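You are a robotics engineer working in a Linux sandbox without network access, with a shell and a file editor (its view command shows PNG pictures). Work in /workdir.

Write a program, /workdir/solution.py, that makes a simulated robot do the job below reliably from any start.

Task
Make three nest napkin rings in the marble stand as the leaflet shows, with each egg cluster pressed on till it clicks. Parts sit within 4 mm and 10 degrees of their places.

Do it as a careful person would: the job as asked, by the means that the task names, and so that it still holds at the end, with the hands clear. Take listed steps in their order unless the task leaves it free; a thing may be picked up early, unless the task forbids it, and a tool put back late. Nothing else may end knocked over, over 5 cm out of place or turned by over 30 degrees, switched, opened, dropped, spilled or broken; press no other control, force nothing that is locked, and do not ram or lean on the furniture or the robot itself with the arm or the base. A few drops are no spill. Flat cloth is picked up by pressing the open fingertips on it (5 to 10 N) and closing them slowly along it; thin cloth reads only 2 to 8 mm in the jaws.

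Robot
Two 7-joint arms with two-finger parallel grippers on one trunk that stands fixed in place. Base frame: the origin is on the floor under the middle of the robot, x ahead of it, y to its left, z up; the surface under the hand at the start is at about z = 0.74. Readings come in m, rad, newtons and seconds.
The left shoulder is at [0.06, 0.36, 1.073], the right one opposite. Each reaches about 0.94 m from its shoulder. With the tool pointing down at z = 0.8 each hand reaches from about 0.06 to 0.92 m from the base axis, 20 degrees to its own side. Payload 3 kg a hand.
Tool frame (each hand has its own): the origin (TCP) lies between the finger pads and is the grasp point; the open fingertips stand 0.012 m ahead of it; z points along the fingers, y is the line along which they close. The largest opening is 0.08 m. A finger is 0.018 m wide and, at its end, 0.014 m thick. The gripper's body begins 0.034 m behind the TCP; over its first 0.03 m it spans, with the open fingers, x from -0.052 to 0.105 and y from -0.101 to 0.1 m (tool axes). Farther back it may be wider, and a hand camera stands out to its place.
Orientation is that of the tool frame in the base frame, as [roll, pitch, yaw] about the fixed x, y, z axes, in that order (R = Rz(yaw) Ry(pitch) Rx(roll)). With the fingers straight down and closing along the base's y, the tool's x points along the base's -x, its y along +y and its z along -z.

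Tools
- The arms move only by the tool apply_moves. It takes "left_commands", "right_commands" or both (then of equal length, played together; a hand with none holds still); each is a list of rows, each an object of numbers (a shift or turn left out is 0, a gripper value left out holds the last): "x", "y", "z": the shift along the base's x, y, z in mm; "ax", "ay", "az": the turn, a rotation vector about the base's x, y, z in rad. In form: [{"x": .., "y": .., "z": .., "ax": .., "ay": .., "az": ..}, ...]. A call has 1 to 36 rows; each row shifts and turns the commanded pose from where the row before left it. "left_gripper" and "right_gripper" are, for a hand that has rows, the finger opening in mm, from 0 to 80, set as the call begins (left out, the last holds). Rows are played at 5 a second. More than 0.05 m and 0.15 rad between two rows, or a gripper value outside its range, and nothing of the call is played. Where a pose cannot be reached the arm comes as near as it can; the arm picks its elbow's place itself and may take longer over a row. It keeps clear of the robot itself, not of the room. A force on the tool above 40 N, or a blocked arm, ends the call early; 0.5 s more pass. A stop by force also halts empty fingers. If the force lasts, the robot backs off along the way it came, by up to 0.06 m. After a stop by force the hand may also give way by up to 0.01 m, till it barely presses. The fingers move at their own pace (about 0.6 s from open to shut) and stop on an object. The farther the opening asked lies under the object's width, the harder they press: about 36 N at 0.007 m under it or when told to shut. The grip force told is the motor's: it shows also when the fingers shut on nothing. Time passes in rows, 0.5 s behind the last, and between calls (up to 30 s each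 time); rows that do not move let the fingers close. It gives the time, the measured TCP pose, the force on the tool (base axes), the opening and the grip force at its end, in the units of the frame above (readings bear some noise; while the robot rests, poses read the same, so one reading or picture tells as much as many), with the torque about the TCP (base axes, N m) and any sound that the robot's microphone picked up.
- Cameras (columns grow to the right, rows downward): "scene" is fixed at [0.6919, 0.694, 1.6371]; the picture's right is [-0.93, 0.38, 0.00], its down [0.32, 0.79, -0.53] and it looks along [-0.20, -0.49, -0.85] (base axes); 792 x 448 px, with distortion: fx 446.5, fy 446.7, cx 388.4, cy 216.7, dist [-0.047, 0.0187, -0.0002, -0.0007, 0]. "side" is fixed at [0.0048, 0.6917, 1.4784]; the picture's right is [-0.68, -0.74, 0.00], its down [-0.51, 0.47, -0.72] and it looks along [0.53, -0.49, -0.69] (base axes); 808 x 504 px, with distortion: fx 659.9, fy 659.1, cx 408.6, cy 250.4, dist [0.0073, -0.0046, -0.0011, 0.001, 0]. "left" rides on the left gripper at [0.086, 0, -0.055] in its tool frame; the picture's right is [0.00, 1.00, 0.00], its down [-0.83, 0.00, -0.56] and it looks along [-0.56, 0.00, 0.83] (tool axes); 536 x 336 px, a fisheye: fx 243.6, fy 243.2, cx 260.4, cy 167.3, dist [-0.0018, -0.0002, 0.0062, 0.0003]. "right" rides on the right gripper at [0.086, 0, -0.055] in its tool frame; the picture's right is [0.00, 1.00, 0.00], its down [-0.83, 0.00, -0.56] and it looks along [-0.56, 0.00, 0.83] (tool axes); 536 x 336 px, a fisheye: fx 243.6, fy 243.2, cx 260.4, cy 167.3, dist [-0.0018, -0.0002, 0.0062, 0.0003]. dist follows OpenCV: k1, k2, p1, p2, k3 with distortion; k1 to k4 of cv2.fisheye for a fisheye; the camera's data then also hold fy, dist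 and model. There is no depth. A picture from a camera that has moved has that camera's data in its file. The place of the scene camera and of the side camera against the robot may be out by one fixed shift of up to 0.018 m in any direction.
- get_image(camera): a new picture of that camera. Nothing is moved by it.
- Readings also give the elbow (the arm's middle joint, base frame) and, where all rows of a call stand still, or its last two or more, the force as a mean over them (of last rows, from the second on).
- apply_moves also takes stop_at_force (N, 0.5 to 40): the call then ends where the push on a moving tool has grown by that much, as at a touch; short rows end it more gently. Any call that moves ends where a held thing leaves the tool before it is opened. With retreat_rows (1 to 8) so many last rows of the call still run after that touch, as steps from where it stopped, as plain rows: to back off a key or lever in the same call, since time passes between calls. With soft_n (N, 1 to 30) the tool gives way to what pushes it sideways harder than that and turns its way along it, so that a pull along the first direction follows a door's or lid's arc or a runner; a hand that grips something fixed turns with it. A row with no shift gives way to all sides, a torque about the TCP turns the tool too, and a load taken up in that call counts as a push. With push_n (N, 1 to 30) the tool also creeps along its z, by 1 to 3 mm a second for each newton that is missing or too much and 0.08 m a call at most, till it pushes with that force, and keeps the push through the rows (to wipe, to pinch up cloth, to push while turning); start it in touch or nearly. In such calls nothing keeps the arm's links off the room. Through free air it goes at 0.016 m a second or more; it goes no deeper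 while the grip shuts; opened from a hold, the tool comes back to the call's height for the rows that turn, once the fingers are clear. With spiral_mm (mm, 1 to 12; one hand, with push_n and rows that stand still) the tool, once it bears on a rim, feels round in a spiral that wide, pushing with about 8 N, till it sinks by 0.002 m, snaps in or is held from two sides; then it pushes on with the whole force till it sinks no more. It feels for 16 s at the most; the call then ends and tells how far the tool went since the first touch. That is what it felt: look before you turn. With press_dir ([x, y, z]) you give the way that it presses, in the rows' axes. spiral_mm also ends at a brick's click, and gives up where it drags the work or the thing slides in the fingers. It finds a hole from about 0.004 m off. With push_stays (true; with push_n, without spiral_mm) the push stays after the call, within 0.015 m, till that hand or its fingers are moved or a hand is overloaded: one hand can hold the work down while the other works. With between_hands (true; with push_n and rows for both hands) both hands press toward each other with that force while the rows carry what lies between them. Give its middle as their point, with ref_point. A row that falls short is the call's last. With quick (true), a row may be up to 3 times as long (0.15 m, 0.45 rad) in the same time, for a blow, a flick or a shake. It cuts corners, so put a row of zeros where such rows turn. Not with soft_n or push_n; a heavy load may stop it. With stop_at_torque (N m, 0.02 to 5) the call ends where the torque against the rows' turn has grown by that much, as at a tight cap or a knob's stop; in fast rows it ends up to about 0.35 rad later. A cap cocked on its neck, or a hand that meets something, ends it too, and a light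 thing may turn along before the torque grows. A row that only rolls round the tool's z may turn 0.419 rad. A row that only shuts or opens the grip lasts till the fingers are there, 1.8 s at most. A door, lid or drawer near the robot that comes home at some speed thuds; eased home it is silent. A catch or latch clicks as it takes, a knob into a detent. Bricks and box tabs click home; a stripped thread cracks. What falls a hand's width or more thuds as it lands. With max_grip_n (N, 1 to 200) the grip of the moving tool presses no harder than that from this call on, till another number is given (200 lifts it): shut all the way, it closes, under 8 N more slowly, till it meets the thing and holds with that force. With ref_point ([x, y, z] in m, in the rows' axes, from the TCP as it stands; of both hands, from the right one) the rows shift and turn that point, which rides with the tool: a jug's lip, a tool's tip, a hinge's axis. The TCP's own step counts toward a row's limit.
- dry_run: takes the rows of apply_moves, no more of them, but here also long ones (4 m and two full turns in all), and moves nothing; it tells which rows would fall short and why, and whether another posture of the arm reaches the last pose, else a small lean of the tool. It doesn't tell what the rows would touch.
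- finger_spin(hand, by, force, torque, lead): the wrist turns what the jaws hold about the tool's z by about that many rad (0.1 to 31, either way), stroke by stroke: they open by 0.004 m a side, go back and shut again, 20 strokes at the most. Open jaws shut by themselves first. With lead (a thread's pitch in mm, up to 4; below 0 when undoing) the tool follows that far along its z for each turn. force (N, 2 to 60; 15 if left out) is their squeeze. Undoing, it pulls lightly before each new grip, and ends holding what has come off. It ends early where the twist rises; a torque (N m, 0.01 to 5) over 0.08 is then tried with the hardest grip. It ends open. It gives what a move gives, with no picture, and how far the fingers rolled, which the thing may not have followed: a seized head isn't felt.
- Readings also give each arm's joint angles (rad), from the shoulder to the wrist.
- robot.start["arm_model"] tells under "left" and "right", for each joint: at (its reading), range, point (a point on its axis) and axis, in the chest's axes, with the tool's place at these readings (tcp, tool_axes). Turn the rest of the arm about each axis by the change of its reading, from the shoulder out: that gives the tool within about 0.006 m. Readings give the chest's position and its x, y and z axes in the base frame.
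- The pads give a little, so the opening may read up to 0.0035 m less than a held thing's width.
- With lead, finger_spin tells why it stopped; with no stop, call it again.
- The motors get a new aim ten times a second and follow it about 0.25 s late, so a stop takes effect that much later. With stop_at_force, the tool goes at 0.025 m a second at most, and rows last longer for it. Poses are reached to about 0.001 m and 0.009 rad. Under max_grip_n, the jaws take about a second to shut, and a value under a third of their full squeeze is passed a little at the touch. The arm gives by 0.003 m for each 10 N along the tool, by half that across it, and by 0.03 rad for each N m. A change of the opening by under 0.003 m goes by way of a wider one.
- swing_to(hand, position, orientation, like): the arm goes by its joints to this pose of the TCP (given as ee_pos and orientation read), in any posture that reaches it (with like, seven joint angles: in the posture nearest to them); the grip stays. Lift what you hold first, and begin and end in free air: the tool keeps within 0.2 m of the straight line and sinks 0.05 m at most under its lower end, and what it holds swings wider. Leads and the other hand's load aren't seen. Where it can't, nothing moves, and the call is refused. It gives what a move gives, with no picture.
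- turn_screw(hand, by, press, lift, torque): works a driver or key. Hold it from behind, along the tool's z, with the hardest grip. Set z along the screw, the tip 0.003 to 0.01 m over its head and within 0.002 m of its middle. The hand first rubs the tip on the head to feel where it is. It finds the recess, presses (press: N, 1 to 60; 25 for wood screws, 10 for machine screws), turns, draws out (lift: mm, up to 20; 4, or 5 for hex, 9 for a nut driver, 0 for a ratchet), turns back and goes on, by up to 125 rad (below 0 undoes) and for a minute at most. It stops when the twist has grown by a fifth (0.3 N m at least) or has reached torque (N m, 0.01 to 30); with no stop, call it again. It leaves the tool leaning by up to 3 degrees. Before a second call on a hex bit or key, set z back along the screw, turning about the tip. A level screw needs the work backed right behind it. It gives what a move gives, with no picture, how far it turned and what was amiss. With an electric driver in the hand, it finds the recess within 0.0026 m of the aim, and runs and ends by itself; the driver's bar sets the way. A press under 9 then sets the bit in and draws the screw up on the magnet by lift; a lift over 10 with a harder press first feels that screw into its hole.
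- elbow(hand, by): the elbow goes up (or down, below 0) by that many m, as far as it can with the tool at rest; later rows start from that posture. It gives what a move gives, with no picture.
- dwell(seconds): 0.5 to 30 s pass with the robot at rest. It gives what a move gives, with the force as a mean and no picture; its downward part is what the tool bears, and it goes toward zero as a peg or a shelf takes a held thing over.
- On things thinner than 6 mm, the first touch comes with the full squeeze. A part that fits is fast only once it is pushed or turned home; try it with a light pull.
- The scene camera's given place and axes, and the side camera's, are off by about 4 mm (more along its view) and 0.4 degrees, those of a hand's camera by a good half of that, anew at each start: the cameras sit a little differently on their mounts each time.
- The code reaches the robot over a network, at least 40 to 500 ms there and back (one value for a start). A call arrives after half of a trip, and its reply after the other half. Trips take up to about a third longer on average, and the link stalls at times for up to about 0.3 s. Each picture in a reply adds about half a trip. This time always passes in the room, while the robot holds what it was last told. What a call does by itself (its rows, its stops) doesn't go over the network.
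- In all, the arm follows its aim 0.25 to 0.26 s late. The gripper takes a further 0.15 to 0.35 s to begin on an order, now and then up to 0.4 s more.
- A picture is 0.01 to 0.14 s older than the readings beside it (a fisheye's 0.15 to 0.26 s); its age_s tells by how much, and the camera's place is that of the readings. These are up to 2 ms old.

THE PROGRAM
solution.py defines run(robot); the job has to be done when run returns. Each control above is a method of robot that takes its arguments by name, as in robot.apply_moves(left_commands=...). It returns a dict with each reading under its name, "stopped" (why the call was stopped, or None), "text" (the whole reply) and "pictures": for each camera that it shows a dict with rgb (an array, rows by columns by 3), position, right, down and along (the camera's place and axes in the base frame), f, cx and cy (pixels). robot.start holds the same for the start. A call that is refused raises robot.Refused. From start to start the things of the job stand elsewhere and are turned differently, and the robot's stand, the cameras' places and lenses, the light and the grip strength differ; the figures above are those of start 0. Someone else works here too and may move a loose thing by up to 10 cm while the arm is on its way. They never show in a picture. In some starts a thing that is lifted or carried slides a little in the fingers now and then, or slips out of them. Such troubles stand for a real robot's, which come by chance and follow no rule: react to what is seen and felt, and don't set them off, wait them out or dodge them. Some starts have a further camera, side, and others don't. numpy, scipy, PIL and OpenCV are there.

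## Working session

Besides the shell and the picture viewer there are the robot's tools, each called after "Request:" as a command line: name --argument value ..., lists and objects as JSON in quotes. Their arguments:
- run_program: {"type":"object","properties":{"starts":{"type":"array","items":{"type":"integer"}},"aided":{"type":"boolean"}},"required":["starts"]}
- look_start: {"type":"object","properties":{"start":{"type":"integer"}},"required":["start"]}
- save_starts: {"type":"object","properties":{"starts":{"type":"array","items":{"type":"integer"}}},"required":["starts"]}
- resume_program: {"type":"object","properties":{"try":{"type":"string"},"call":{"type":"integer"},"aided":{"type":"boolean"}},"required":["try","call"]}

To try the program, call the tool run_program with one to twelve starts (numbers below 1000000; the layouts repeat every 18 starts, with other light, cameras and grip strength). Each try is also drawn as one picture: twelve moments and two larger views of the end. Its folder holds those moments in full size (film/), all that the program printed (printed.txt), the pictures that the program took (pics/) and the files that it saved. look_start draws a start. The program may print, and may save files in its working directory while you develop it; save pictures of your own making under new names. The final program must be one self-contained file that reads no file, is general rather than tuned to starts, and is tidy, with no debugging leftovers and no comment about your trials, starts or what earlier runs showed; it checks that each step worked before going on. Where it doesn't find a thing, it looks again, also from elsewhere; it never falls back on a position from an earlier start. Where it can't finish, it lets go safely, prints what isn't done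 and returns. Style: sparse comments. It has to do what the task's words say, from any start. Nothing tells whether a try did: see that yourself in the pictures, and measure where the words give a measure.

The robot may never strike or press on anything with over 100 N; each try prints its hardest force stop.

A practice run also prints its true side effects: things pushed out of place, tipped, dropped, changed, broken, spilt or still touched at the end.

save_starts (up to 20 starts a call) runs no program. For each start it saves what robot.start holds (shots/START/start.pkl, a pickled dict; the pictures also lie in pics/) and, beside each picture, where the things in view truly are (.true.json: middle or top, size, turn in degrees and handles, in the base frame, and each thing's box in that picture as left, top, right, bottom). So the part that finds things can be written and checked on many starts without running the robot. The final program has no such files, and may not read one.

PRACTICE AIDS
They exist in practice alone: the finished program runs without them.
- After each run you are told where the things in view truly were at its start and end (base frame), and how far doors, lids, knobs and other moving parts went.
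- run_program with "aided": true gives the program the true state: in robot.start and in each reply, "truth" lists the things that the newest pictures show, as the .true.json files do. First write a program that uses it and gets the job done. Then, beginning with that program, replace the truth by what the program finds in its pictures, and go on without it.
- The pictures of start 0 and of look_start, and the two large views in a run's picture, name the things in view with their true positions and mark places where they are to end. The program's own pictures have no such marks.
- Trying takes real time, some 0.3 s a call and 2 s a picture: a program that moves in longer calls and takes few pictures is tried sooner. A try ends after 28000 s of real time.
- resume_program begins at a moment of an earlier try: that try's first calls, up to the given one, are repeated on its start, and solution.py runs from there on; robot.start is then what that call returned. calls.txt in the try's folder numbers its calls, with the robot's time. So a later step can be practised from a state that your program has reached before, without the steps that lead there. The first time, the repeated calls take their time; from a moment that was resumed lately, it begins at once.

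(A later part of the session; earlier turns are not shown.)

```bash
cd /workdir; cat src/a_shapes.py src/b_view.py
```

```text
"""Make three nest napkin rings in the marble stand.

Lengths are in mm, with heights counted from the table top, and angles are in radians.
"""
import itertools
from functools import cached_property
from types import SimpleNamespace

import cv2
import numpy as np
from scipy.spatial import cKDTree
from scipy.spatial.transform import Rotation

UP = np.array([0.0, 0.0, 1.0])
DOWN = np.diag([-1.0, 1.0, -1.0])
TABLE_GUESS = 740.0
rad = np.radians


def turn(vector):
    return cv2.Rodrigues(np.asarray(vector, float))[0]


def spin(angle):
    return turn(UP * angle)


def between(first, second):
    """Rotation vector that takes the first orientation to the second."""
    return Rotation.from_matrix(second @ first.T).as_rotvec()


def wrap(angle, period=2 * np.pi):
    return (angle + period / 2) % period - period / 2


def length(x, y):
    return np.sqrt(x * x + y * y)


def unit(vector):
    return vector / (np.linalg.norm(vector, axis=-1, keepdims=True) + 1e-12)


def apart(first, second):
    return float(length(first[0] - second[0], first[1] - second[1]))


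class Pose:
    def __init__(self, p=(0, 0, 0), R=None):
        self.p = np.array(p, float)
        self.R = np.eye(3) if R is None else R

    def __matmul__(self, other):
        return Pose(self.world(other.p), self.R @ other.R)

    def inverse(self):
        return Pose(-self.p @ self.R, self.R.T)

    def world(self, points):
        return np.asarray(points) @ self.R.T + self.p

    def local(self, points):
        return (points - self.p) @ self.R

    def shifted(self, step):
        return Pose(self.p + step, self.R)

    def raised(self, by):
        return self.shifted(UP * by)

    def at_height(self, z):
        return self.raised(z - self.p[2])

    def turned(self, angle):
        return Pose(self.p, spin(angle) @ self.R)

    def angle_to(self, other):
        return float(np.linalg.norm(between(self.R, other.R)))

    @property
    def yaw(self):
        return float(np.arctan2(self.R[1, 0], self.R[0, 0]))

    @property
    def tilt(self):
        return float(np.arccos(np.clip(self.R[2, 2], -1, 1)))


# Shapes. Outlines are rows of point and tangent, with the origin under the middle of the thing.

def circle(radius, z, count=36, start=0.0, end=2 * np.pi):
    a = start + (np.arange(count) + 0.5) / count * (end - start)
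    c, s = np.cos(a), np.sin(a)
    return np.c_[radius * c, radius * s, np.full(count, z), -s, c, np.zeros(count)]


def line(start, end, count):
    start, end = np.array(start, float), np.array(end, float)
    share = (np.arange(count)[:, None] + 0.5) / count
    return np.c_[start + share * (end - start), np.tile(unit(end - start), (count, 1))]


def rectangle(a, b, z, count_a, count_b):
    return np.vstack([line([-a, s * b, z], [a, s * b, z], count_a) for s in (-1, 1)]
                     + [line([s * a, -b, z], [s * a, b, z], count_b) for s in (-1, 1)])


def flanks(radius, low, high, eye, count):
    """The two outline edges of an upright cylinder."""
    towards = np.arctan2(eye[1], eye[0])
    aside = np.arccos(min(1.0, radius / (length(eye[0], eye[1]) + 1e-9)))
    feet = [radius * np.array([np.cos(a), np.sin(a)]) for a in (towards - aside, towards + aside)]
    return np.vstack([line([*foot, low], [*foot, high], count) for foot in feet])


def ellipsoid(centre, radii, eye, count):
    view = (eye - centre) / radii
    distance = np.linalg.norm(view)
    u = unit(np.cross(view, [1.0, 0.013, 0.007]))
    v = np.cross(view / distance, u)
    a = np.arange(count)[:, None] / count * 2 * np.pi
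    rim = view / distance ** 2 + np.sqrt(1 - distance ** -2) * (np.cos(a) * u + np.sin(a) * v)
    return np.c_[centre + radii * rim, unit((np.cos(a) * v - np.sin(a) * u) * radii)]


def moved(outline, step):
    return outline + np.r_[step, 0, 0, 0]


def dots(*outlines):
    return np.vstack(outlines)[:, :3]


class Hoop:
    name = "hoop"
    period = np.pi
    height = 66.0
    outer, inner, half_width, middle, disc = 23.9, 21.9, 11.0, 21.6, 47.4

    def __init__(self):
        self.patches = [("pale", dots(*(self.upright(circle(self.outer, y, 14, -1, np.pi + 1)) for y in (-6, 6))))]
        rims = [self.upright(circle(self.outer, y, 16, -1.3, np.pi + 1.3)) for y in (-11, 0, 11)]
        self.hull = dots(*rims, circle(2, 56, 3), circle(2, self.height, 3), rectangle(9, 11, 0, 2, 0))

    def upright(self, outline):
        return moved(outline[:, [0, 2, 1, 3, 5, 4]], [0, 0, self.middle])

    def outline(self, eye):
        away = np.arctan2(-eye[1], -eye[0])
        parts = [circle(8.5, self.disc, 20), flanks(2.0, self.disc + 1, self.height - 1.5, eye, 16),
                 circle(1.6, self.height - 0.6, 4, away - 0.8, away + 0.8),
                 self.upright(flanks(self.outer, -10, 10, eye[[0, 2]] - [0, self.middle], 8))]
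        for y in (-self.half_width, self.half_width):
            parts += [self.upright(circle(r, y, 32, -1.1, np.pi + 1.1)) for r in (self.outer, self.inner)]
            parts.append(line([-9, y, 0], [9, y, 0], 4))
        return np.vstack(parts)

    def inside(self, x, y, z):
        ring, axis = length(x, z - self.middle), length(x, y)
        band = (ring < self.outer - 0.3) & ((ring > self.inner + 0.3) | (z < 1.7))
        return (band & (abs(y) < self.half_width - 0.3) & (z > 0.2)
                | (axis < 8.2) & (abs(z - self.disc + 1.7) < 1.5)
                | (axis < 1.6) & (z > self.disc - 1) & (z < self.height - 1))


class Fern:
    """The leaves lie along y."""
    name = "fern"
    period = np.pi
    height = 8.6
    radius, leaf = 8.5, 5.0

    def __init__(self):
        ribs = [line([0, s * 12, self.leaf], [0, s * 38, self.leaf], 8) for s in (-1, 1)]
        self.patches = [("green", dots(circle(5.5, self.height, 12))), ("green", dots(*ribs))]
        leaves = [line([s * 11.5, t * 12, 6], [s * 2, t * 52, 6], 6) for s in (-1, 1) for t in (-1, 1)]
        self.hull = dots(*leaves, circle(self.radius, 0, 8), circle(self.radius, self.height, 8))

    def outline(self, eye):
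        return np.vstack([circle(self.radius, self.height), circle(self.radius, 0), circle(2.4, self.height, 14),
                          flanks(self.radius, 1, self.height - 1, eye, 4)])

    def inside(self, x, y, z):
        leaves = (abs(z - self.leaf) < 1) & (abs(x) < np.minimum(0.6 * abs(y), 16 - 0.3 * abs(y)))
        return leaves | (length(x, y) < self.radius - 0.2) & (z > 0.1) & (z < self.height - 0.1)


class Nest:
    name = "nest"
    period = 0.0
    height = 13.0
    outer, inner, floor, floor_z, foot = 24.3, 20.2, 16.8, 3.7, 20.2
    patches = [("brown", dots(circle(21, height, 16), circle(11, floor_z, 12)))]
    hull = dots(circle(25.5, height + 1, 24), circle(12, height, 6), circle(foot, 0, 16))

    def outline(self, eye):
        return np.vstack([circle(self.outer, self.height, 48), circle(self.inner, self.height, 40),
                          circle(self.floor, self.floor_z, 24), circle(2.4, self.floor_z, 12), circle(self.foot, 0, 48)])

    def inside(self, x, y, z):
        r = length(x, y)
        wall = self.floor + (self.inner - self.floor) * (z - self.floor_z) / (self.height - self.floor_z)
        return ((z > 0.1) & (z < self.height - 0.2) & (r < self.foot + (self.outer - self.foot) * z / self.height - 0.3)
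                & ((z < self.floor_z - 0.2) | (r > wall + 0.3)))


class Eggs:
    name = "egg cluster"
    period = 2 * np.pi / 3
    height = 25.5
    base, blue = 12.3, 2
    radii = np.array([7.4, 7.4, 11.6])
    centres = dots(circle(9.35, 13.4, 3, -np.pi / 3, 5 * np.pi / 3))
    tops = centres[:, None] + dots(circle(3, 7, 6))
    patches = [("shell", np.vstack(tops))]
    hull = dots(*(centres[:, None] + dots(circle(7.4, 0, 8), circle(4, 10, 8))), dots(circle(base, 0, 10)))

    def outline(self, eye):
        return np.vstack([ellipsoid(c, self.radii, eye, 32) for c in self.centres] + [circle(self.base, 0)])

    def inside(self, x, y, z):
        a, _, b = self.radii
        eggs = [((x - c[0]) ** 2 + (y - c[1]) ** 2) / a ** 2 + (z - c[2]) ** 2 / b ** 2 < 0.95 for c in self.centres]
        return np.any(eggs, axis=0) | (length(x, y) < self.base - 0.3) & (z > 0.1) & (z < 2)


class Stand:
    name = "stand"
    period = np.pi
    height, floor = 22.0, 11.0
    pockets = (-100.0, 0.0, 100.0)
    pocket = np.vstack([rectangle(22.9, 11.8, height, 16, 9), rectangle(22.4, 11.45, floor, 16, 9)])
    patches = [("pale", dots(rectangle(138, 23, height, 20, 3)))]
    hull = dots(rectangle(150, 32, height, 40, 8), rectangle(134, 12, height, 24, 2), rectangle(150, 32, 0, 20, 4))

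    def outline(self, eye):
        return np.vstack([rectangle(149.5, 31.5, self.height, 44, 20), rectangle(150, 32, 0, 26, 12)])

    def inside(self, x, y, z):
        pocket = (abs(wrap(x, 100.0)) < 23.1) & (abs(y) < 12) & (z > self.floor - 0.2)
        return (abs(x) < 149.2) & (abs(y) < 31.2) & (z < self.height - 0.2) & ~pocket


class Leaflet:
    """The sheet leans back along x; the origin is the middle of its lower edge."""
    name = "leaflet"
    period = 2 * np.pi
    half_width = 210.0
    slope = np.array([np.cos(rad(62)), 0, np.sin(rad(62))])

    def __init__(self):
        self.patches = [("pale", dots(self.across(14, 30, -10)))]
        sheet = [self.across(up, 46, 20) for up in np.r_[0:150:10, 150:311:20]]
        sides = [line([193, y, 0], self.slope * up + [0, y, 0], 12) for y in (-225, 225) for up in range(0, 301, 30)]
        self.hull = dots(*sheet, *sides)

    def across(self, up, count, margin=0.0):
        side = np.array([0, self.half_width + margin, 0])
        return line(self.slope * up - side, self.slope * up + side, count)

    def outline(self, eye):
        ends = [np.array([0, s * self.half_width, 0]) for s in (-1, 1)]
        return np.vstack([self.across(0, 60)] + [line(end, end + self.slope * 90, 20) for end in ends])

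    def inside(self, x, y, z):
        return np.zeros(x.shape, bool)


HOOP, FERN, NEST, EGGS, STAND, LEAFLET = Hoop(), Fern(), Nest(), Eggs(), Stand(), Leaflet()
PARTS = (HOOP, FERN, NEST, EGGS)
SEAT = {HOOP: 11.0, FERN: 58.6, NEST: 67.2, EGGS: 72.0}


class Ring:
    """A pocket of the stand with the first so many parts in their places."""
    period = np.pi

    def __init__(self, count):
        self.parts = PARTS[:count]
        self.top = SEAT[HOOP] + HOOP.height if count else STAND.height
        if count:
            last = self.parts[-1]
            self.patches = [(colour, points + UP * SEAT[last]) for colour, points in last.patches]
            self.hull = np.vstack([part.hull + UP * SEAT[part] for part in self.parts])
        else:
            self.hull = dots(rectangle(32, 21, STAND.height, 8, 5))
            self.patches = [("pale", self.hull)]

    def outline(self, eye):
        if not self.parts:
            return np.vstack([STAND.pocket, rectangle(48, 31.5, STAND.height, 14, 0)])
        return np.vstack([moved(part.outline(eye - UP * SEAT[part]), UP * SEAT[part]) for part in self.parts])

    def inside(self, x, y, z):
        return np.any([STAND.inside(x, y, z)] + [part.inside(x, y, z - SEAT[part]) for part in self.parts], axis=0)


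RINGS = [Ring(count) for count in range(len(PARTS) + 1)]


# Pictures.

LENS = Pose([86.0, 0.0, -55.0], np.array([[0, 1, 0], [-0.8268, 0, -0.5625], [-0.5625, 0, 0.8268]]).T)


def ramp(value, low, high):
    return np.clip((value - low) / (high - low), 0, 1)


def lookup(image, uv, method=cv2.INTER_LINEAR):
    count = uv.size // 2
    flat = np.zeros((count // 256 * 256 + 256, 2), np.float32)
    flat[:count] = uv.reshape(-1, 2)
    found = cv2.remap(image, flat.reshape(-1, 256, 2), None, method, borderMode=cv2.BORDER_REPLICATE)
    return found.reshape(len(flat), -1)[:count].reshape(uv.shape[:-1] + image.shape[2:])


def grid(z, step):
    """Level points over everything that the arms can reach, rows along x and columns along y."""
    x, y = np.meshgrid(np.arange(200.0, 1100.0, step), np.arange(-600.0, 900.0, step), indexing="ij")
    return np.dstack([x, y, np.full(x.shape, z)])


class View:
    """A picture from a hand's camera.

    Its mount holds the camera's error in its own axes (mm, then centiradians) and the table's height;
    tone is how the table looked to this camera before.
    """

    def __init__(self, picture, gap, mount, tone=None):
        self.data, self.gap, self.mount, self.usual_tone = picture, gap, mount, tone
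        axes = np.array([picture["right"], picture["down"], picture["along"]], float).T
        self.stated = Pose(np.array(picture["position"]) * 1000, Rotation.from_matrix(axes).as_matrix())
        self.rgb = np.asarray(picture["rgb"], np.float32)
        self.image = np.sqrt(self.rgb + 4)

    @property
    def tool(self):
        return self.stated.raised(-self.mount[6]) @ LENS.inverse()

    @property
    def camera(self):
        return self.stated.raised(-self.mount[6]) @ Pose(self.mount[:3], turn(self.mount[3:6] / 100))

    def project(self, points):
        x, y, z = np.moveaxis(self.camera.local(points), -1, 0)
        lens, k = self.data, self.data["dist"]
        r = length(x, y) + 1e-9
        angle = np.arctan2(r, z)
        a2 = angle * angle
        scale = angle * (1 + a2 * (k[0] + a2 * (k[1] + a2 * (k[2] + a2 * k[3])))) / r
        return np.stack([x * scale * lens["f"] + lens["cx"], y * scale * lens["fy"] + lens["cy"]], -1)

    def normals(self, points, tangents):
        uv = self.project(points)
        return uv, unit(self.project(points + 0.1 * tangents) - uv)[:, ::-1] * [1, -1]

    def shadow(self, points):
        """A mask of what the convex hull of the points covers in the picture."""
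        mask = np.zeros(self.rgb.shape[:2], np.uint8)
        cv2.fillConvexPoly(mask, cv2.convexHull(np.round(self.project(points)).astype(np.int32)), 1)
        return mask

    @cached_property
    def clear(self):
        """1 where the picture shows the room, 0 on the hand itself and outside the lens."""
        mask = np.zeros(self.rgb.shape[:2], np.uint8)
        cv2.circle(mask, (round(self.data["cx"]), round(self.data["cy"])), round(1.06 * self.data["f"]), 1, -1)
        mask[:3] = mask[-3:] = mask[:, :3] = mask[:, -3:] = 0
        tip = [(0, 12), (14, 12), (0, -8), (15, -8)]
        root = [(5, -8), (17, -8), (13, -30), (29, -30)]
        pieces = [[(x, s * (self.gap / 2 + y), z) for x in (-10, 10) for y, z in corners]
                  for s in (-1, 1) for corners in (tip, root)]
        pieces += [list(itertools.product((-21, 21), (y, y + 10), (z, z - 20)))
                   for y in range(-105, 100, 10) for z in (-33, -53, -73)]
        for piece in pieces:
            mask[self.shadow(self.tool.world(piece)) > 0] = 0
        return cv2.erode(mask, np.ones((3, 3), np.uint8)).astype(np.float32)

    def hide(self, points):
        self.clear[cv2.dilate(self.shadow(points), np.ones((5, 5), np.uint8)) > 0] = 0

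    def sees(self, uv):
        return lookup(self.clear, uv) > 0.99

    @cached_property
    def tones(self):
        """Per pixel, on a log scale: red against green, blue against green, and brightness."""
        red, green, blue = np.moveaxis(np.log(cv2.GaussianBlur(self.rgb, (0, 0), 0.8) + 6), 2, 0)
        return np.dstack([red - green, blue - green, green])

    @cached_property
    def table_tone(self):
        ground = grid(0, 8)
        uv = self.project(ground[np.linalg.norm(ground - self.camera.p, axis=2) < 480])
        samples = lookup(self.tones, uv[self.sees(uv)])
        tone = np.median(samples, axis=0) if self.usual_tone is None else self.usual_tone
        for _ in range(3):
            alike = samples[length(*(samples - tone).T[:2]) < 0.1]
            if len(alike) > 25:
                tone = np.median(alike, axis=0)
        return tone

    @cached_property
    def colours(self):
        """Soft masks of the parts' colours, judged against the table's own."""
        red, blue, light = np.moveaxis(self.tones - self.table_tone, 2, 0)
        green = ramp(-red, 0.15, 0.3) * ramp(-blue, 0.15, 0.3)
        return {"table": ramp(length(red, blue), 0.14, 0.07),
                "green": green,
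                "brown": ramp(-blue, 0.05, 0.13) * ramp(-red, 0.24, 0.14) * ramp(-light, 0.1, 0.4),
                "pale": ramp(-red, 0.05, 0.13) * ramp(abs(blue), 0.2, 0.12),
                "shell": ramp(-red, 0.08, 0.16) * (1 - green),
                "cool": blue - red}

    @cached_property
    def grain(self):
        """Edge direction (as a double angle) times how distinct the edge is."""
        image = cv2.GaussianBlur(self.image, (0, 0), 0.7)
        gx, gy = cv2.Sobel(image, cv2.CV_32F, 1, 0) / 8, cv2.Sobel(image, cv2.CV_32F, 0, 1) / 8
        terms = np.dstack([(gx * gx - gy * gy).sum(2), 2 * (gx * gy).sum(2), (gx * gx + gy * gy).sum(2)])
        terms = cv2.GaussianBlur(terms, (0, 0), 0.6)
        return terms[..., :2] / (terms[..., 2:] + 0.25 ** 2)

    def agreement(self, uv, normals):
        """Per outline point, how well the picture has an edge of that direction there (-1 to 1)."""
        wanted = np.c_[normals[:, 0] ** 2 - normals[:, 1] ** 2, 2 * normals[:, 0] * normals[:, 1]]
        return (lookup(self.grain, uv) * wanted).sum(-1)

    def edges(self, uv, normals, reach):
        """The best edge within reach along each normal, and a weight for it."""
        steps = np.arange(-reach - 1, reach + 1.01, 0.5)
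        across = uv[:, None] + steps[:, None] * normals[:, None]
        along = normals[:, None, ::-1] * [1, -1]
        profile = sum(lookup(self.image, across + s * along, cv2.INTER_CUBIC) for s in (-1, 0, 1)) / 3
        slope = np.linalg.norm(profile[:, 2:] - profile[:, :-2], axis=2)
        before, here, after, steps = slope[:, :-2], slope[:, 1:-1], slope[:, 2:], steps[2:-2]
        merit = ((here >= before) & (here >= after)) * np.sqrt(here) * np.exp(-0.5 * (steps / reach) ** 2)
        pick = np.arange(len(uv)), merit.argmax(1)
        a, b, c = before[pick], here[pick], after[pick]
        offset = steps[pick[1]] + np.clip(0.25 * (a - c) / np.minimum(a - 2 * b + c, -1e-6), -0.25, 0.25)
        return uv + offset[:, None] * normals, (merit[pick] > 0) * ramp(b, 0, 0.6) ** 2


def visible(shape, pose, view):
    """The outline points and tangents of a shape that the view can see, in the shape's own frame."""
    eye = pose.local(view.camera.p)
    outline = shape.outline(eye)
    outline = outline[view.sees(view.project(pose.world(outline[:, :3])))]
    rays = outline[:, None, :3] + unit(eye - outline[:, :3])[:, None] * np.r_[1:12:0.9, 12:66:1.3][:, None]
    return outline[~shape.inside(*np.moveaxis(rays, -1, 0)).any(1)]
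```

```bash
cd /workdir; cat src/e_arm.py src/f_site.py
```

```text
# The arms.

class Setback(Exception):
    """Something isn't as expected, so the table has to be looked over again."""


def level_tool(x, y, z, yaw=0.0, pitch=0.0):
    return Pose([x, y, z], spin(yaw) @ turn([0, pitch, 0]) @ DOWN)


def clearance(tool, gap, obstacles, load=None):
    """How far the hand, and the points that it carries, stay from the obstacles and the table, less a margin."""
    g = gap / 2
    boxes = [((-9, g, -8), (9, g + 14, 12), 1.5), ((-10, g, -34), (10, g + 27, -8), 1.5),
             ((-21, 0, -110), (21, 101, -34), 6), ((-53, 0, -110), (0, 21, -45), 6),
             ((0, 0, -110), (110, 16, -48), 6), ((-75, 0, -300), (75, 75, -110), 6)]
    if load is not None:
        load = np.c_[load[:, 0], abs(load[:, 1]), load[:, 2]]
        boxes.append((load.min(0) * [1, 0, 1], load.max(0), 0))
    low, high, margin = (np.array(column, float) for column in zip(*boxes))
    local = tool.local(obstacles)
    local = local[(local ** 2).sum(1) < 330 ** 2]
    local[:, 1] = abs(local[:, 1])
    outside = np.maximum(np.maximum(low - local[:, None], local[:, None] - high), 0)
    nearest = (np.sqrt((outside ** 2).sum(2)) - margin).min(initial=100.0)
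    corners = [(110, 16, -48), (110, -16, -48), (-53, 0, -45), (0, 101, -34), (0, -101, -34)]
    return min(nearest, tool.world(corners)[:, 2].min() - 10)


class Arm:
    TOOL_LENGTH, WRIST_OFFSET, SPAN = 207.0, 88.0, 719.0

    def __init__(self, robot, side):
        self.robot, self.side = robot, side
        self.sign = 1 if side == "left" else -1
        start = robot.start
        self.shoulder = 1000 * (np.array(start["chest position"]) + start["arm_model"][side]["point"][0])
        self.rest = level_tool(360, 440 * self.sign, 280)
        self.mount = np.r_[np.zeros(6), TABLE_GUESS]
        self.calibrated = False
        self.bias = Pose()
        self.load = self.held = self.grasp = None
        self.read(start)
        self.command = self.reading
        self.tone = View(start["pictures"][side], self.gap, self.mount).table_tone

    def read(self, reply):
        self.reading = Pose(1000 * np.array(reply[f"{self.side}_ee_pos"]),
                            Rotation.from_euler("xyz", reply[f"{self.side}_orientation"]).as_matrix())
        self.gap = 1000 * reply[f"{self.side}_finger_gap"]
        self.stopped, self.text = reply["stopped"], reply["text"]

    @property
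    def pose(self):
        """The tool's pose, made to agree with the latest picture."""
        return self.reading.raised(-self.mount[6]) @ self.bias

    @property
    def aim(self):
        """Where the tool was sent; it comes to rest a little to this side or that."""
        return self.command.raised(-self.mount[6]) @ self.bias

    def look(self):
        view = View(self.robot.get_image(camera=self.side)["pictures"][self.side], self.gap, self.mount, self.tone)
        self.bias = self.reading.raised(-self.mount[6]).inverse() @ view.tool
        return view

    def twist(self, tool):
        """How far the last joint is from the middle of its range, and the yaw that the middle gives."""
        middle = np.arctan2(tool.p[1] - self.shoulder[1], tool.p[0] - self.shoulder[0]) - self.sign * rad(45)
        return wrap(np.arctan2(-tool.R[1, 0], -tool.R[0, 0]) - middle), middle

    def strain(self, tool):
        """A cost for how near this pose is to the arm's limits; infinite beyond them."""
        wrist = tool.p + UP * self.mount[6] - self.TOOL_LENGTH * tool.R[:, 2] - self.shoulder
        along = wrist @ tool.R[:, 2]
        slack = self.SPAN - length(along, np.sqrt(wrist @ wrist - along ** 2) - self.WRIST_OFFSET)
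        twist = abs(self.twist(tool)[0])
        if slack < 10 or twist > rad(150) or self.sign * tool.p[1] < -220 or tool.p[0] < 250:
            return np.inf
        return 0.12 * max(0.0, 50 - slack) + 0.4 * twist ** 2

    def sweep(self, start, goal, shares):
        """Poses on the straight way to the goal, turning so that the wrist stays within its range."""
        swing = sum(self.twist(goal)) - sum(self.twist(start))
        rest = between(start.R, spin(-swing) @ goal.R)
        return [Pose(start.p + s * (goal.p - start.p), spin(s * swing) @ turn(s * rest) @ start.R) for s in shares]

    def steps(self, start, goal, stride, angle):
        """How many steps of that length and turn the way to the goal takes."""
        middle = self.sweep(start, goal, [0.5])[0]
        return int(np.ceil(max(np.linalg.norm(goal.p - start.p) / stride, 2 * start.angle_to(middle) / angle, 1)))

    def rows(self, poses):
        return [dict(zip(("x", "y", "z", "ax", "ay", "az"), map(float, np.r_[b.p - a.p, between(a.R, b.R)])))
                for a, b in zip(poses, poses[1:])]

    def play(self, poses, gap=None, **options):
        options[f"{self.side}_commands"] = self.rows(poses)
        if gap is not None:
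            options[f"{self.side}_gripper"] = float(gap)
        self.read(self.robot.apply_moves(**options))
        end = Pose(self.command.p + poses[-1].p - poses[0].p, poses[-1].R @ poses[0].R.T @ self.command.R)
        if self.stopped:
            way = unit(end.p - self.command.p)
            end = end.shifted(way * (way @ (self.reading.p - end.p)))
        miss = self.reading.p - end.p
        trust = 1.0 if np.linalg.norm(miss) > 3 or end.angle_to(self.reading) > 0.04 else 0.25
        self.command = Pose(end.p + trust * miss, turn(trust * between(end.R, self.reading.R)) @ end.R)
        if self.load and (self.gap < 0.5 * self.grasp.width):
            name, self.load = self.load.name, None
            raise Setback(f"a {name} slipped out of the fingers")

    def glide(self, goal, gap=None, still=0):
        """Move through free air, starting and ending gently."""
        count = self.steps(self.aim, goal, 28, 0.088)
        if count > 30:
            self.glide(self.sweep(self.aim, goal, [0.5])[0], gap)
            return self.glide(goal, gap, still)
        shares = (1 - np.cos(np.linspace(0, np.pi, count + 3))) / 2
        self.play(self.sweep(self.aim, goal, np.r_[shares, np.ones(still)]), gap)
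        if self.stopped:
            raise Setback(f"the {self.side} arm was stopped: {self.stopped}")

    def rise(self, by, still=0):
        self.glide(self.aim.raised(by), still=still)

    def feel(self, z, force, stride):
        """Go straight down to a height, slowly and no farther than a touch. Tells whether there was one."""
        goal = self.aim.at_height(z)
        count = min(self.steps(self.aim, goal, stride, 1), 36)
        self.play(self.sweep(self.aim, goal, np.linspace(0, 1, count + 1)), stop_at_force=force)
        return bool(self.stopped)

    def close(self):
        self.play([self.aim] * 8, 0, max_grip_n=20)

    def open(self, gap):
        self.load = None
        self.play([self.aim] * 5, gap)

    def travel(self, goal, obstacles, gap=None, still=0):
        """Go to the goal by way of the lowest level that is clear."""
        start = self.aim
        load = self.held.world(self.load.hull) if self.load else None
        shares = np.linspace(0, 1, self.steps(start, goal, 15, 0.12) + 1)
        way, width = self.sweep(start, goal, shares), max(self.gap, gap or 0)
        level = max(start.p[2], goal.p[2])
        while level < 360 and any(clearance(pose.at_height(level), width, obstacles, load) < 12 for pose in way):
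            level += 8
        if level > start.p[2] + 3:
            self.glide(start.at_height(level))
        if level > goal.p[2] + 3:
            self.glide(goal.at_height(level), gap)
        self.glide(goal, gap, still)

    def can_follow(self, poses):
        """Whether the robot itself finds these poses within reach, one after the other."""
        way = [self.aim]
        for pose in poses:
            way += self.sweep(way[-1], pose, [1 / 3, 2 / 3, 1])
        return not any("would fall short" in key for key in self.robot.dry_run(**{f"{self.side}_commands": self.rows(way)}))


# Grasps, and what is known of the table.

class Grasp:
    """The tool's pose in a part's frame as it comes in and once it has closed.

    The two differ in a skewed grasp, where the closing fingers turn the part.
    """

    def __init__(self, width, opening, tips, yaw, pitch, aside=0.0, skew=0.0, by_post=False):
        self.width, self.opening, self.by_post = width, opening, by_post
        contact = level_tool(0, 0, tips + 5 * np.cos(pitch) + 9 * abs(np.sin(pitch)), yaw, pitch)
        self.closed = contact @ Pose([0, aside, -7])
        self.tool = Pose(R=spin(skew)) @ self.closed
        self.cost = 20 * abs(pitch) + (8 + 8 * abs(skew) if skew else 0)


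def all_grasps(width, opening, tips, yaws, **special):
    return [Grasp(width, opening, tips, yaw, pitch, **special) for yaw in rad(yaws) for pitch in rad([0, -12, 12, -22, 22])]


GRASPS = {
    HOOP: all_grasps(22, 46, 32, [0, 180]) + all_grasps(4, 24, 50, np.arange(0, 360, 30), by_post=True),
    FERN: [grasp for skew, opening in ((0, 34), (-25, 52), (25, 52), (-47, 70), (47, 70))
           for grasp in all_grasps(17, opening, 1.5, [90, 270], skew=rad(skew))],
    NEST: all_grasps(49.5, 70, 2.5, np.arange(0, 360, 20)),
    EGGS: all_grasps(27.5, 50, 10.5, [30, 150, 270], aside=2.3) + all_grasps(27.5, 50, 10.5, [90, 210, 330], aside=-2.3),
}


def cheapest(candidates, bound, cost):
    """The least cost and its candidate. The bound is a quick estimate that never exceeds the cost."""
    best = np.inf, None
    for estimate, candidate in sorted(((bound(candidate), candidate) for candidate in candidates), key=lambda pair: pair[0]):
        if estimate >= best[0]:
            break
        best = min(best, (cost(candidate), candidate), key=lambda pair: pair[0])
    return best


def crowding(tool, opening, obstacles):
    """A cost for how near the hand comes to things on its way down to this pose; infinite if it would touch."""
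    near = obstacles[length(*(obstacles - tool.p).T[:2]) < 220]
    room = clearance(tool, opening, np.vstack([near - UP * z for z in (0, 15, 40)]))
    return max(0.0, 10 - room) if room > 1 else np.inf


class Site:
    def __init__(self):
        self.stand = self.leaflet = self.outline = None
        self.loose = []
        self.built = [0] * len(STAND.pockets)

    def pocket(self, index):
        return self.stand @ Pose([STAND.pockets[index], 0, 0])

    def seats(self, shape, index):
        """The poses in which a part looks as it does in the leaflet."""
        count = {HOOP: 2, FERN: 2, NEST: 12, EGGS: 1}[shape]
        seat = self.pocket(index).raised(SEAT[shape])
        return [seat.turned(2 * np.pi * i / count) for i in range(count)]

    def fixtures(self, but=None):
        rings = [self.pocket(i).world(RINGS[count].hull) for i, count in enumerate(self.built) if i != but]
        return [self.stand.world(STAND.hull), self.leaflet.world(LEAFLET.hull), *rings]

    def obstacles(self, but=None):
        """Points on everything, but for one loose part or the ring in one pocket. The table's far edges count as walls."""
        if self.leaflet is None:
            return np.zeros((0, 3))
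        edge = dots(*(line([*a, 0], [*b, 0], int(apart(a, b) / 15) + 1)
                      for a, b in zip(self.outline, np.roll(self.outline, 1, axis=0))))
        walls = [edge[edge[:, 0] > self.outline[:, 0].min() + 100] + UP * z for z in range(0, 161, 40)]
        parts = [part.pose.world(part.shape.hull) for part in self.loose if part is not but]
        return np.vstack(self.fixtures(but) + walls + parts)

    def update(self, views):
        outline, stands, leaflets = find_fixtures(views, [self.leaflet] if self.leaflet else [])
        for name, matches in (("stand", stands), ("leaflet", leaflets)):
            if not matches or matches[0].score < 0.35:
                raise Setback(f"the {name} wasn't found")
        stand, heading = stands[0].pose, self.stand.yaw if self.stand else rad(-60)
        self.stand = stand.turned(wrap(stand.yaw - heading, np.pi) + heading - stand.yaw)
        self.leaflet, self.outline = leaflets[0].pose, outline
        self.loose = find_parts(views, outline, self.stand, self.fixtures())

    def free_spots(self):
        """Places on the table to put a part down, those with room and near the middle first."""
        spots, obstacles = grid(0, 25).reshape(-1, 3), self.obstacles()
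        spots = spots[within(self.outline, spots, 90) & (spots[:, 0] > 360)]
        room = cKDTree(obstacles[:, :2]).query(spots[:, :2])[0]
        merit = np.minimum(room, 85) - 0.08 * length(spots[:, 0] - 520, spots[:, 1] - self.stand.p[1] / 2)
        return [spots[i] for i in np.argsort(-merit) if room[i] > 58]
```

```bash
cd /workdir; cat src/g_job.py src/z_dev.py build.sh
```

```text
# The job.

RELAY_COST = 25.0


class Job:
    def __init__(self, robot):
        self.arms = [Arm(robot, "right"), Arm(robot, "left")]
        self.site = Site()
        self.surveys = 0

    def travel(self, arm, goal, gap=None, still=0):
        for other in self.arms:
            if other is not arm and self.site.stand:
                self.park(other)
        arm.travel(goal, self.site.obstacles(), gap, still)

    def park(self, arm):
        if np.linalg.norm(arm.pose.p - arm.rest.p) > 20:
            arm.travel(arm.rest, self.site.obstacles())

    def look_from(self, arm, tool, gap=None):
        self.travel(arm, tool, gap, still=1)
        return arm.look()

    def survey(self):
        """Look the whole table over, each time from slightly different places."""
        shift, yaw = [(0, 0), (35, 0.3), (-35, -0.3)][self.surveys % 3]
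        self.surveys += 1
        stations = {"right": [(680, -170), (420, -170)], "left": [(420, 130), (645, 130), (645, 430), (420, 430)]}
        views = []
        for arm in self.arms:
            for x, y in stations[arm.side]:
                views.append(self.look_from(arm, level_tool(x - abs(shift), y + shift, 220, yaw), None if arm.load else 80))
                if arm.load:
                    views[-1].hide((views[-1].tool @ arm.held).world(arm.load.hull))
            self.park(arm)
        self.site.update(views)

    def calibrate(self, arm):
        """Find how the camera sits on the hand, from views of the same things from several sides."""
        things = [(RINGS[count], self.site.pocket(i)) for i, count in enumerate(self.site.built)]
        things += [(part.shape, part.pose) for part in self.site.loose]
        places = np.array([pose.p for _, pose in things])
        obstacles = self.site.obstacles()

        def stations(spot):
            return [level_tool(*spot[:2], z, rad(yaw), rad(pitch)) for yaw, pitch, z in
                    ((60, 0, 115), (30, -15, 135), (0, 0, 100), (-30, 20, 125), (-60, 0, 115))]

        spots = grid(0, 30).reshape(-1, 3)
        richness = np.exp(-(np.linalg.norm(spots[:, None] - places, axis=2) / 110) ** 2).sum(1)
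        for spot in spots[np.argsort(-richness)]:
            if all(arm.strain(tool) < 8 and clearance(tool, 80, obstacles) > 12 for tool in stations(spot)):
                break
        views = [self.look_from(arm, tool, 80) for tool in stations(spot)]
        for radius, swing in ((14, 0.1), (4, 0.02)):
            groups = []
            for shape, pose in things:
                matches = [locate(shape, pose, view, radius, swing) for view in views
                           if np.linalg.norm(view.camera.p - pose.p) < 300]
                groups.append([match for match in matches if match and match.score > 0.3])
            groups = [group for group in groups if len(group) > 2]
            if not groups:
                raise Setback(f"nothing showed to check the {arm.side} camera by")
            calibrate(arm.mount, groups)
            things = [(group[0].shape, Pose(np.mean([match.pose.p for match in group], axis=0), group[0].pose.R))
                      for group in groups]
        arm.calibrated = True

    def best_seat(self, arm, shape, hold, opening, index):
        """The cost and the pose for placing a part when the tool has the pose hold in its frame."""
        around = self.site.obstacles(index)
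        return cheapest(self.site.seats(shape, index), lambda seat: arm.strain(seat @ hold),
                        lambda seat: arm.strain(seat @ hold) + crowding(seat @ hold, opening, around))

    def best_way(self, parts, index):
        """The cost, and the part, arm and grasp, for filling a place. One that needs a regrasp costs more."""
        def bound(way):
            part, arm, grasp = way
            return (arm.strain(part.pose @ grasp.tool) + grasp.cost + RELAY_COST * grasp.by_post
                    + 0.005 * np.linalg.norm(arm.pose.p - part.pose.p))

        def cost(way):
            part, arm, grasp = way
            taking = bound(way) + crowding(part.pose @ grasp.tool, grasp.opening, obstacles[id(part)])
            if taking == np.inf or grasp.by_post:
                return taking
            return taking + min(RELAY_COST, self.best_seat(arm, part.shape, grasp.closed, grasp.width + 14, index)[0])

        obstacles = {id(part): self.site.obstacles(part) for part in parts}
        return cheapest([(part, arm, grasp) for part in parts for arm in self.arms for grasp in GRASPS[part.shape]], bound, cost)

    def choose(self, shape, index, only=None):
        needed = sum(count <= PARTS.index(shape) for count in self.site.built)
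        cost, way = self.best_way([only] if only else [part for part in self.site.loose if part.shape is shape][:needed], index)
        if cost == np.inf:
            raise Setback(f"no {shape.name} was found within reach")
        return way

    def fetch(self, shape, index):
        """Pick up a part; gives the arm that holds it."""
        part, arm, grasp = self.choose(shape, index)
        for _ in range(3):
            if not arm.calibrated:
                self.calibrate(arm)
            above = (part.pose @ grasp.tool).raised(50 if shape is HOOP else 42)
            match = locate(shape, part.pose, self.look_from(arm, above, grasp.opening), 14, 0.25)
            if not match or match.score < 0.3:
                raise Setback(f"a {shape.name} is no longer where it was")
            part.pose = match.pose
            tool = part.pose @ grasp.tool
            if tool.angle_to(above) < 0.3 and crowding(tool, grasp.opening, self.site.obstacles(part)) < np.inf:
                self.grip(arm, part, grasp)
                return arm
            _, arm, grasp = self.choose(shape, index, part)
        raise Setback(f"no way to grasp a {shape.name} was found")

    def grip(self, arm, part, grasp):
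        shape, tool = part.shape, part.pose @ grasp.tool
        arm.glide(tool.at_height(shape.height + 20))
        if arm.feel(tool.p[2], 4, 3.0):
            if arm.pose.p[2] > tool.p[2] + 3:
                raise Setback(f"the fingers met something beside a {shape.name}")
            arm.rise(1.2)
        arm.close()
        if abs(arm.gap - grasp.width) > 3:
            arm.open(grasp.opening)
            raise Setback(f"the fingers didn't get hold of a {shape.name}")
        nominal = grasp.closed.inverse()
        along_pads = arm.pose.local(part.pose.p) - nominal.p
        arm.load, arm.grasp, arm.held = shape, grasp, nominal.shifted(along_pads * [1, 0, 1])
        self.site.loose.remove(part)
        arm.rise(12)

    def check_load(self, arm, view):
        """Measure how the part sits in the fingers, and keep it out of the view's other measurements."""
        match = locate_held(arm.load, view.tool @ arm.held, view)
        if match.score > 0.25:
            arm.held = view.tool.inverse() @ match.pose
        view.hide((view.tool @ arm.held).world(arm.load.hull))
        return match.score > 0.25

    def put_down(self, arm, index):
        """Put the held part on a free spot from which it can go to its place."""
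        shape, grasp, obstacles = arm.load, arm.grasp, self.site.obstacles()
        yaw = (arm.pose @ arm.held).yaw
        choices = []
        for spot in self.site.free_spots():
            for angle in rad(np.arange(0, 360, 45)):
                pose = Pose(spot, spin(yaw + angle))
                tool = pose @ grasp.closed
                cost = arm.strain(tool) + crowding(tool, grasp.opening, obstacles)
                if cost < np.inf:
                    onward = self.best_way([SimpleNamespace(shape=shape, pose=pose)], index)[0]
                    if onward < RELAY_COST:
                        choices.append((cost + onward + abs(wrap(angle)), pose))
            if len(choices) > 5:
                break
        if not choices:
            raise Setback(f"there is no free spot for a {shape.name}")
        pose = min(choices, key=lambda choice: choice[0])[1]
        self.check_load(arm, self.look_from(arm, pose.raised(35) @ arm.held.inverse()))
        tool = pose @ arm.held.inverse()
        arm.glide(tool.raised(12))
        arm.feel(tool.p[2] - 6, 3, 1.5)
        arm.open(grasp.opening)
        arm.glide(arm.aim.at_height(shape.height + 30))
        self.site.loose.insert(0, SimpleNamespace(shape=shape, pose=pose))

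    def insert(self, arm, index):
        """Put the held part in its place. Tells whether the way it is held allowed that."""
        shape, grasp, ring = arm.load, arm.grasp, RINGS[self.site.built[index]]
        for attempt in range(4):
            pocket = self.site.pocket(index)
            cost, seat = self.best_seat(arm, shape, arm.held.inverse(), grasp.width + 14, index)
            if grasp.by_post or cost == np.inf:
                return False
            tool = seat.at_height(ring.top + 18) @ arm.held.inverse()
            aside = tool.R[:, 1] * (24 if shape in (HOOP, FERN) else 0) * (-1) ** attempt
            view = self.look_from(arm, tool.shifted(aside).raised(8 * (shape is not HOOP)))
            if not self.check_load(arm, view) or (view.tool @ arm.held).tilt > 0.2:
                return False
            match = locate(ring, pocket, view, 9, 0.04)
            if not match or match.score < 0.3:
                raise Setback("the stand is no longer where it was")
            self.site.stand = self.site.stand.shifted(match.pose.p - pocket.p)
            if shape is HOOP:
                self.site.stand = self.site.stand.turned(wrap(match.pose.yaw - pocket.yaw))
                seat = seat.turned(wrap(match.pose.yaw - pocket.yaw))
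            seat = seat.shifted(match.pose.p - pocket.p)
            if self.lower(arm, seat, ring.top):
                arm.open(grasp.width + 14)
                self.site.built[index] += 1
                arm.rise(45, still=1)
                return True
            arm.rise(15)
        return False

    def lower(self, arm, seat, rim):
        """Feel the held part past the rim of its pocket or the tip of its post, and home."""
        shape, tool = arm.load, seat @ arm.held.inverse()
        entry, home = rim - seat.p[2], tool.p[2]
        arm.glide(tool.raised(entry + 8))
        for offset in (0, 0, 0.6, -0.6) if shape is HOOP else (0, 0):
            arm.glide(tool.shifted(seat.R[:, 1] * offset).raised(entry + 4))
            arm.feel(home - 3, 4, 1.2)
            clicked = "heard: snap" in arm.text
            if shape in (HOOP, EGGS) and (clicked or arm.pose.p[2] < home + entry - 2):
                arm.feel(home - 7, 12 if shape is EGGS else 8, 1.0)
                clicked |= "heard: snap" in arm.text
            if clicked if shape is EGGS else abs(arm.pose.p[2] - home) < 3.5:
                return True
            arm.glide(arm.aim.at_height(home + entry + 4))
        return False

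    def check_ring(self, arm, index):
        shape = PARTS[self.site.built[index] - 1]
        match = locate(shape, self.site.pocket(index).raised(SEAT[shape]), arm.look(), 6, 0.3)
        if not match or match.score < 0.3:
            self.site.built[index] -= 1
            raise Setback(f"a {shape.name} didn't stay in its place")

    def step(self, shape, index):
        arm = next((arm for arm in self.arms if arm.load), None) or self.fetch(shape, index)
        if self.insert(arm, index):
            self.check_ring(arm, index)
        else:
            self.put_down(arm, index)

    def work(self):
        surveyed, setbacks = False, 0
        for level, shape in enumerate(PARTS):
            while level in self.site.built:
                try:
                    if not surveyed:
                        self.survey()
                        surveyed = True
                    self.step(shape, self.site.built.index(level))
                except Setback as setback:
                    print(setback)
                    surveyed, setbacks = False, setbacks + 1
                    if setbacks > 3:
                        return


def run(robot):
    job = Job(robot)
    job.work()
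    for arm in job.arms:
        job.park(arm)


# ---- development tail ----
import pickle, time, traceback, sys
np.set_printoptions(precision=1, suppress=True, linewidth=220)
_LOG = open('log.txt', 'w'); _SHOTS = []; _ST = {'n': 0, 'clock': 0, 'truth': None}
def _log(*a):
    print(f"[{_ST['n']} {_ST['clock']:.0f}s]", *a, file=_LOG, flush=True)
def _pp(p): return f"{p.p} yaw {np.degrees(p.yaw):.1f} tilt {np.degrees(p.tilt):.1f}"
def _tp(p): return f"{p.p} yaw {np.degrees(Pose(R=p.R @ DOWN).yaw):.1f} tilt {180 - np.degrees(p.tilt):.1f}"
class _Robot:
    def __init__(s, r): s.r = r; s.start = r.start; s.Refused = r.Refused
    def __getattr__(s, k):
        f = getattr(s.r, k)
        def g(**kw):
            _ST['n'] += 1
            o = f(**kw); _ST['clock'] = o.get('clock', _ST['clock']) or _ST['clock']
            if o.get('truth'): _ST['truth'] = o['truth']
            if k == 'apply_moves':
                side = 'left' if 'left_commands' in kw else 'right'
                rows = kw[side + '_commands']
                extra = [l[:220] for l in o['text'].split('\n') if l.strip() and not l.startswith(('left_', 'right_', 'chest', 'clock', 'stopped', 'truth', side + ' joints allow', 'left joints', 'right joints'))]
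                _log('   ', side[0], len(rows), np.array([sum(r.get(c, 0) for r in rows) for c in 'xyz']), {a: b for a, b in kw.items() if 'commands' not in a},
                     '->', np.array(o[side + '_ee_pos']) * 1000, 'gap', round(o[side + '_finger_gap'] * 1000, 1), 'F', o[side + '_wrist_force'], (o['stopped'] or '')[:200], extra or '')
            return o
        return g
def _wrap(owner, name, after):
    f = owner[name] if isinstance(owner, dict) else getattr(owner, name)
    def g(*a, **k):
        r = f(*a, **k); after(r, *a, **k); return r
    if isinstance(owner, dict): owner[name] = g
    else: setattr(owner, name, g)
def _shot(view, arm):
    view.no = len(_SHOTS)
    _SHOTS.append(dict(cam=view.data, gap=view.gap, mount=arm.mount.copy(), tone=arm.tone, side=arm.side, call=_ST['n'], fits=[], truth=_ST['truth'],
                       load=arm.load and arm.load.name, held=arm.load and (arm.held.p, arm.held.R)))
    _log('look', view.no, arm.side, _tp(view.tool), 'bias', arm.bias.p, np.degrees(between(np.eye(3), arm.bias.R)))
def _name(s): return getattr(s, 'name', None) or f'ring{len(s.parts)}'
def _fit(m, shape, guess, view, *a, **k):
    if m: _SHOTS[view.no]['fits'].append((_name(shape), m.pose.p, m.pose.R, m.score))
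    if sys._getframe(2).f_code.co_name not in ('confirm', 'calibrate', '<listcomp>'):
        _log('fit', _name(shape), m and f"{_pp(m.pose)} off {view.tool.R.T @ (m.pose.p - guess.p)} rot {np.degrees(view.tool.R.T @ between(guess.R, m.pose.R))} score {m.score:.2f} e {m.edge:.2f} c {m.colour:.2f} n {len(m.points)}")
_wrap(Arm, 'look', _shot); _wrap(globals(), 'locate', _fit); _wrap(globals(), 'locate_held', _fit)
_wrap(globals(), 'calibrate', lambda r, m, g: _log('calibrate', np.round(m, 2).tolist(), [(x[0].shape.name, len(x)) for x in g]))
_wrap(Site, 'update', lambda r, s, v: _log('site stand', _pp(s.stand), 'leaflet', _pp(s.leaflet), *[f"\n      {p.shape.name} {_pp(p.pose)} {p.score:.2f}" for p in s.loose]))
_wrap(Job, 'choose', lambda r, *a: _log('CHOOSE', r[0].shape.name, _pp(r[0].pose), r[1].side, 'post' * r[2].by_post, _tp(r[0].pose @ r[2].tool)))
_wrap(Job, 'lower', lambda r, j, arm, seat, rim: (_log('LOWER', arm.load.name, r, (arm.pose @ arm.held).p - seat.p), r or print('miss', arm.load.name, _ST['n'])))
_wrap(Job, 'put_down', lambda r, *a: (_log('PUT DOWN'), print('put down', _ST['n'])))
_wrap(Setback, '__init__', lambda r, s, *a: _log('SETBACK', *a))
_run = run
def run(robot):
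    t0 = time.process_time()
    try: _run(_Robot(robot))
    except Exception:
        _log(traceback.format_exc()); print(traceback.format_exc()[-500:])
    finally:
        pickle.dump(_SHOTS, open('shots.pkl', 'wb'))
        print('calls', _ST['n'], 'pics', len(_SHOTS), 'clock', _ST['clock'], 'cpu', round(time.process_time() - t0))
#!/bin/sh
cd /workdir
if [ "$1" = final ]; then cat src/[a-y]_*.py > solution.py; else cat src/*.py > solution.py; fi
python -c "import ast;ast.parse(open('solution.py').read())" && wc -l solution.py
```

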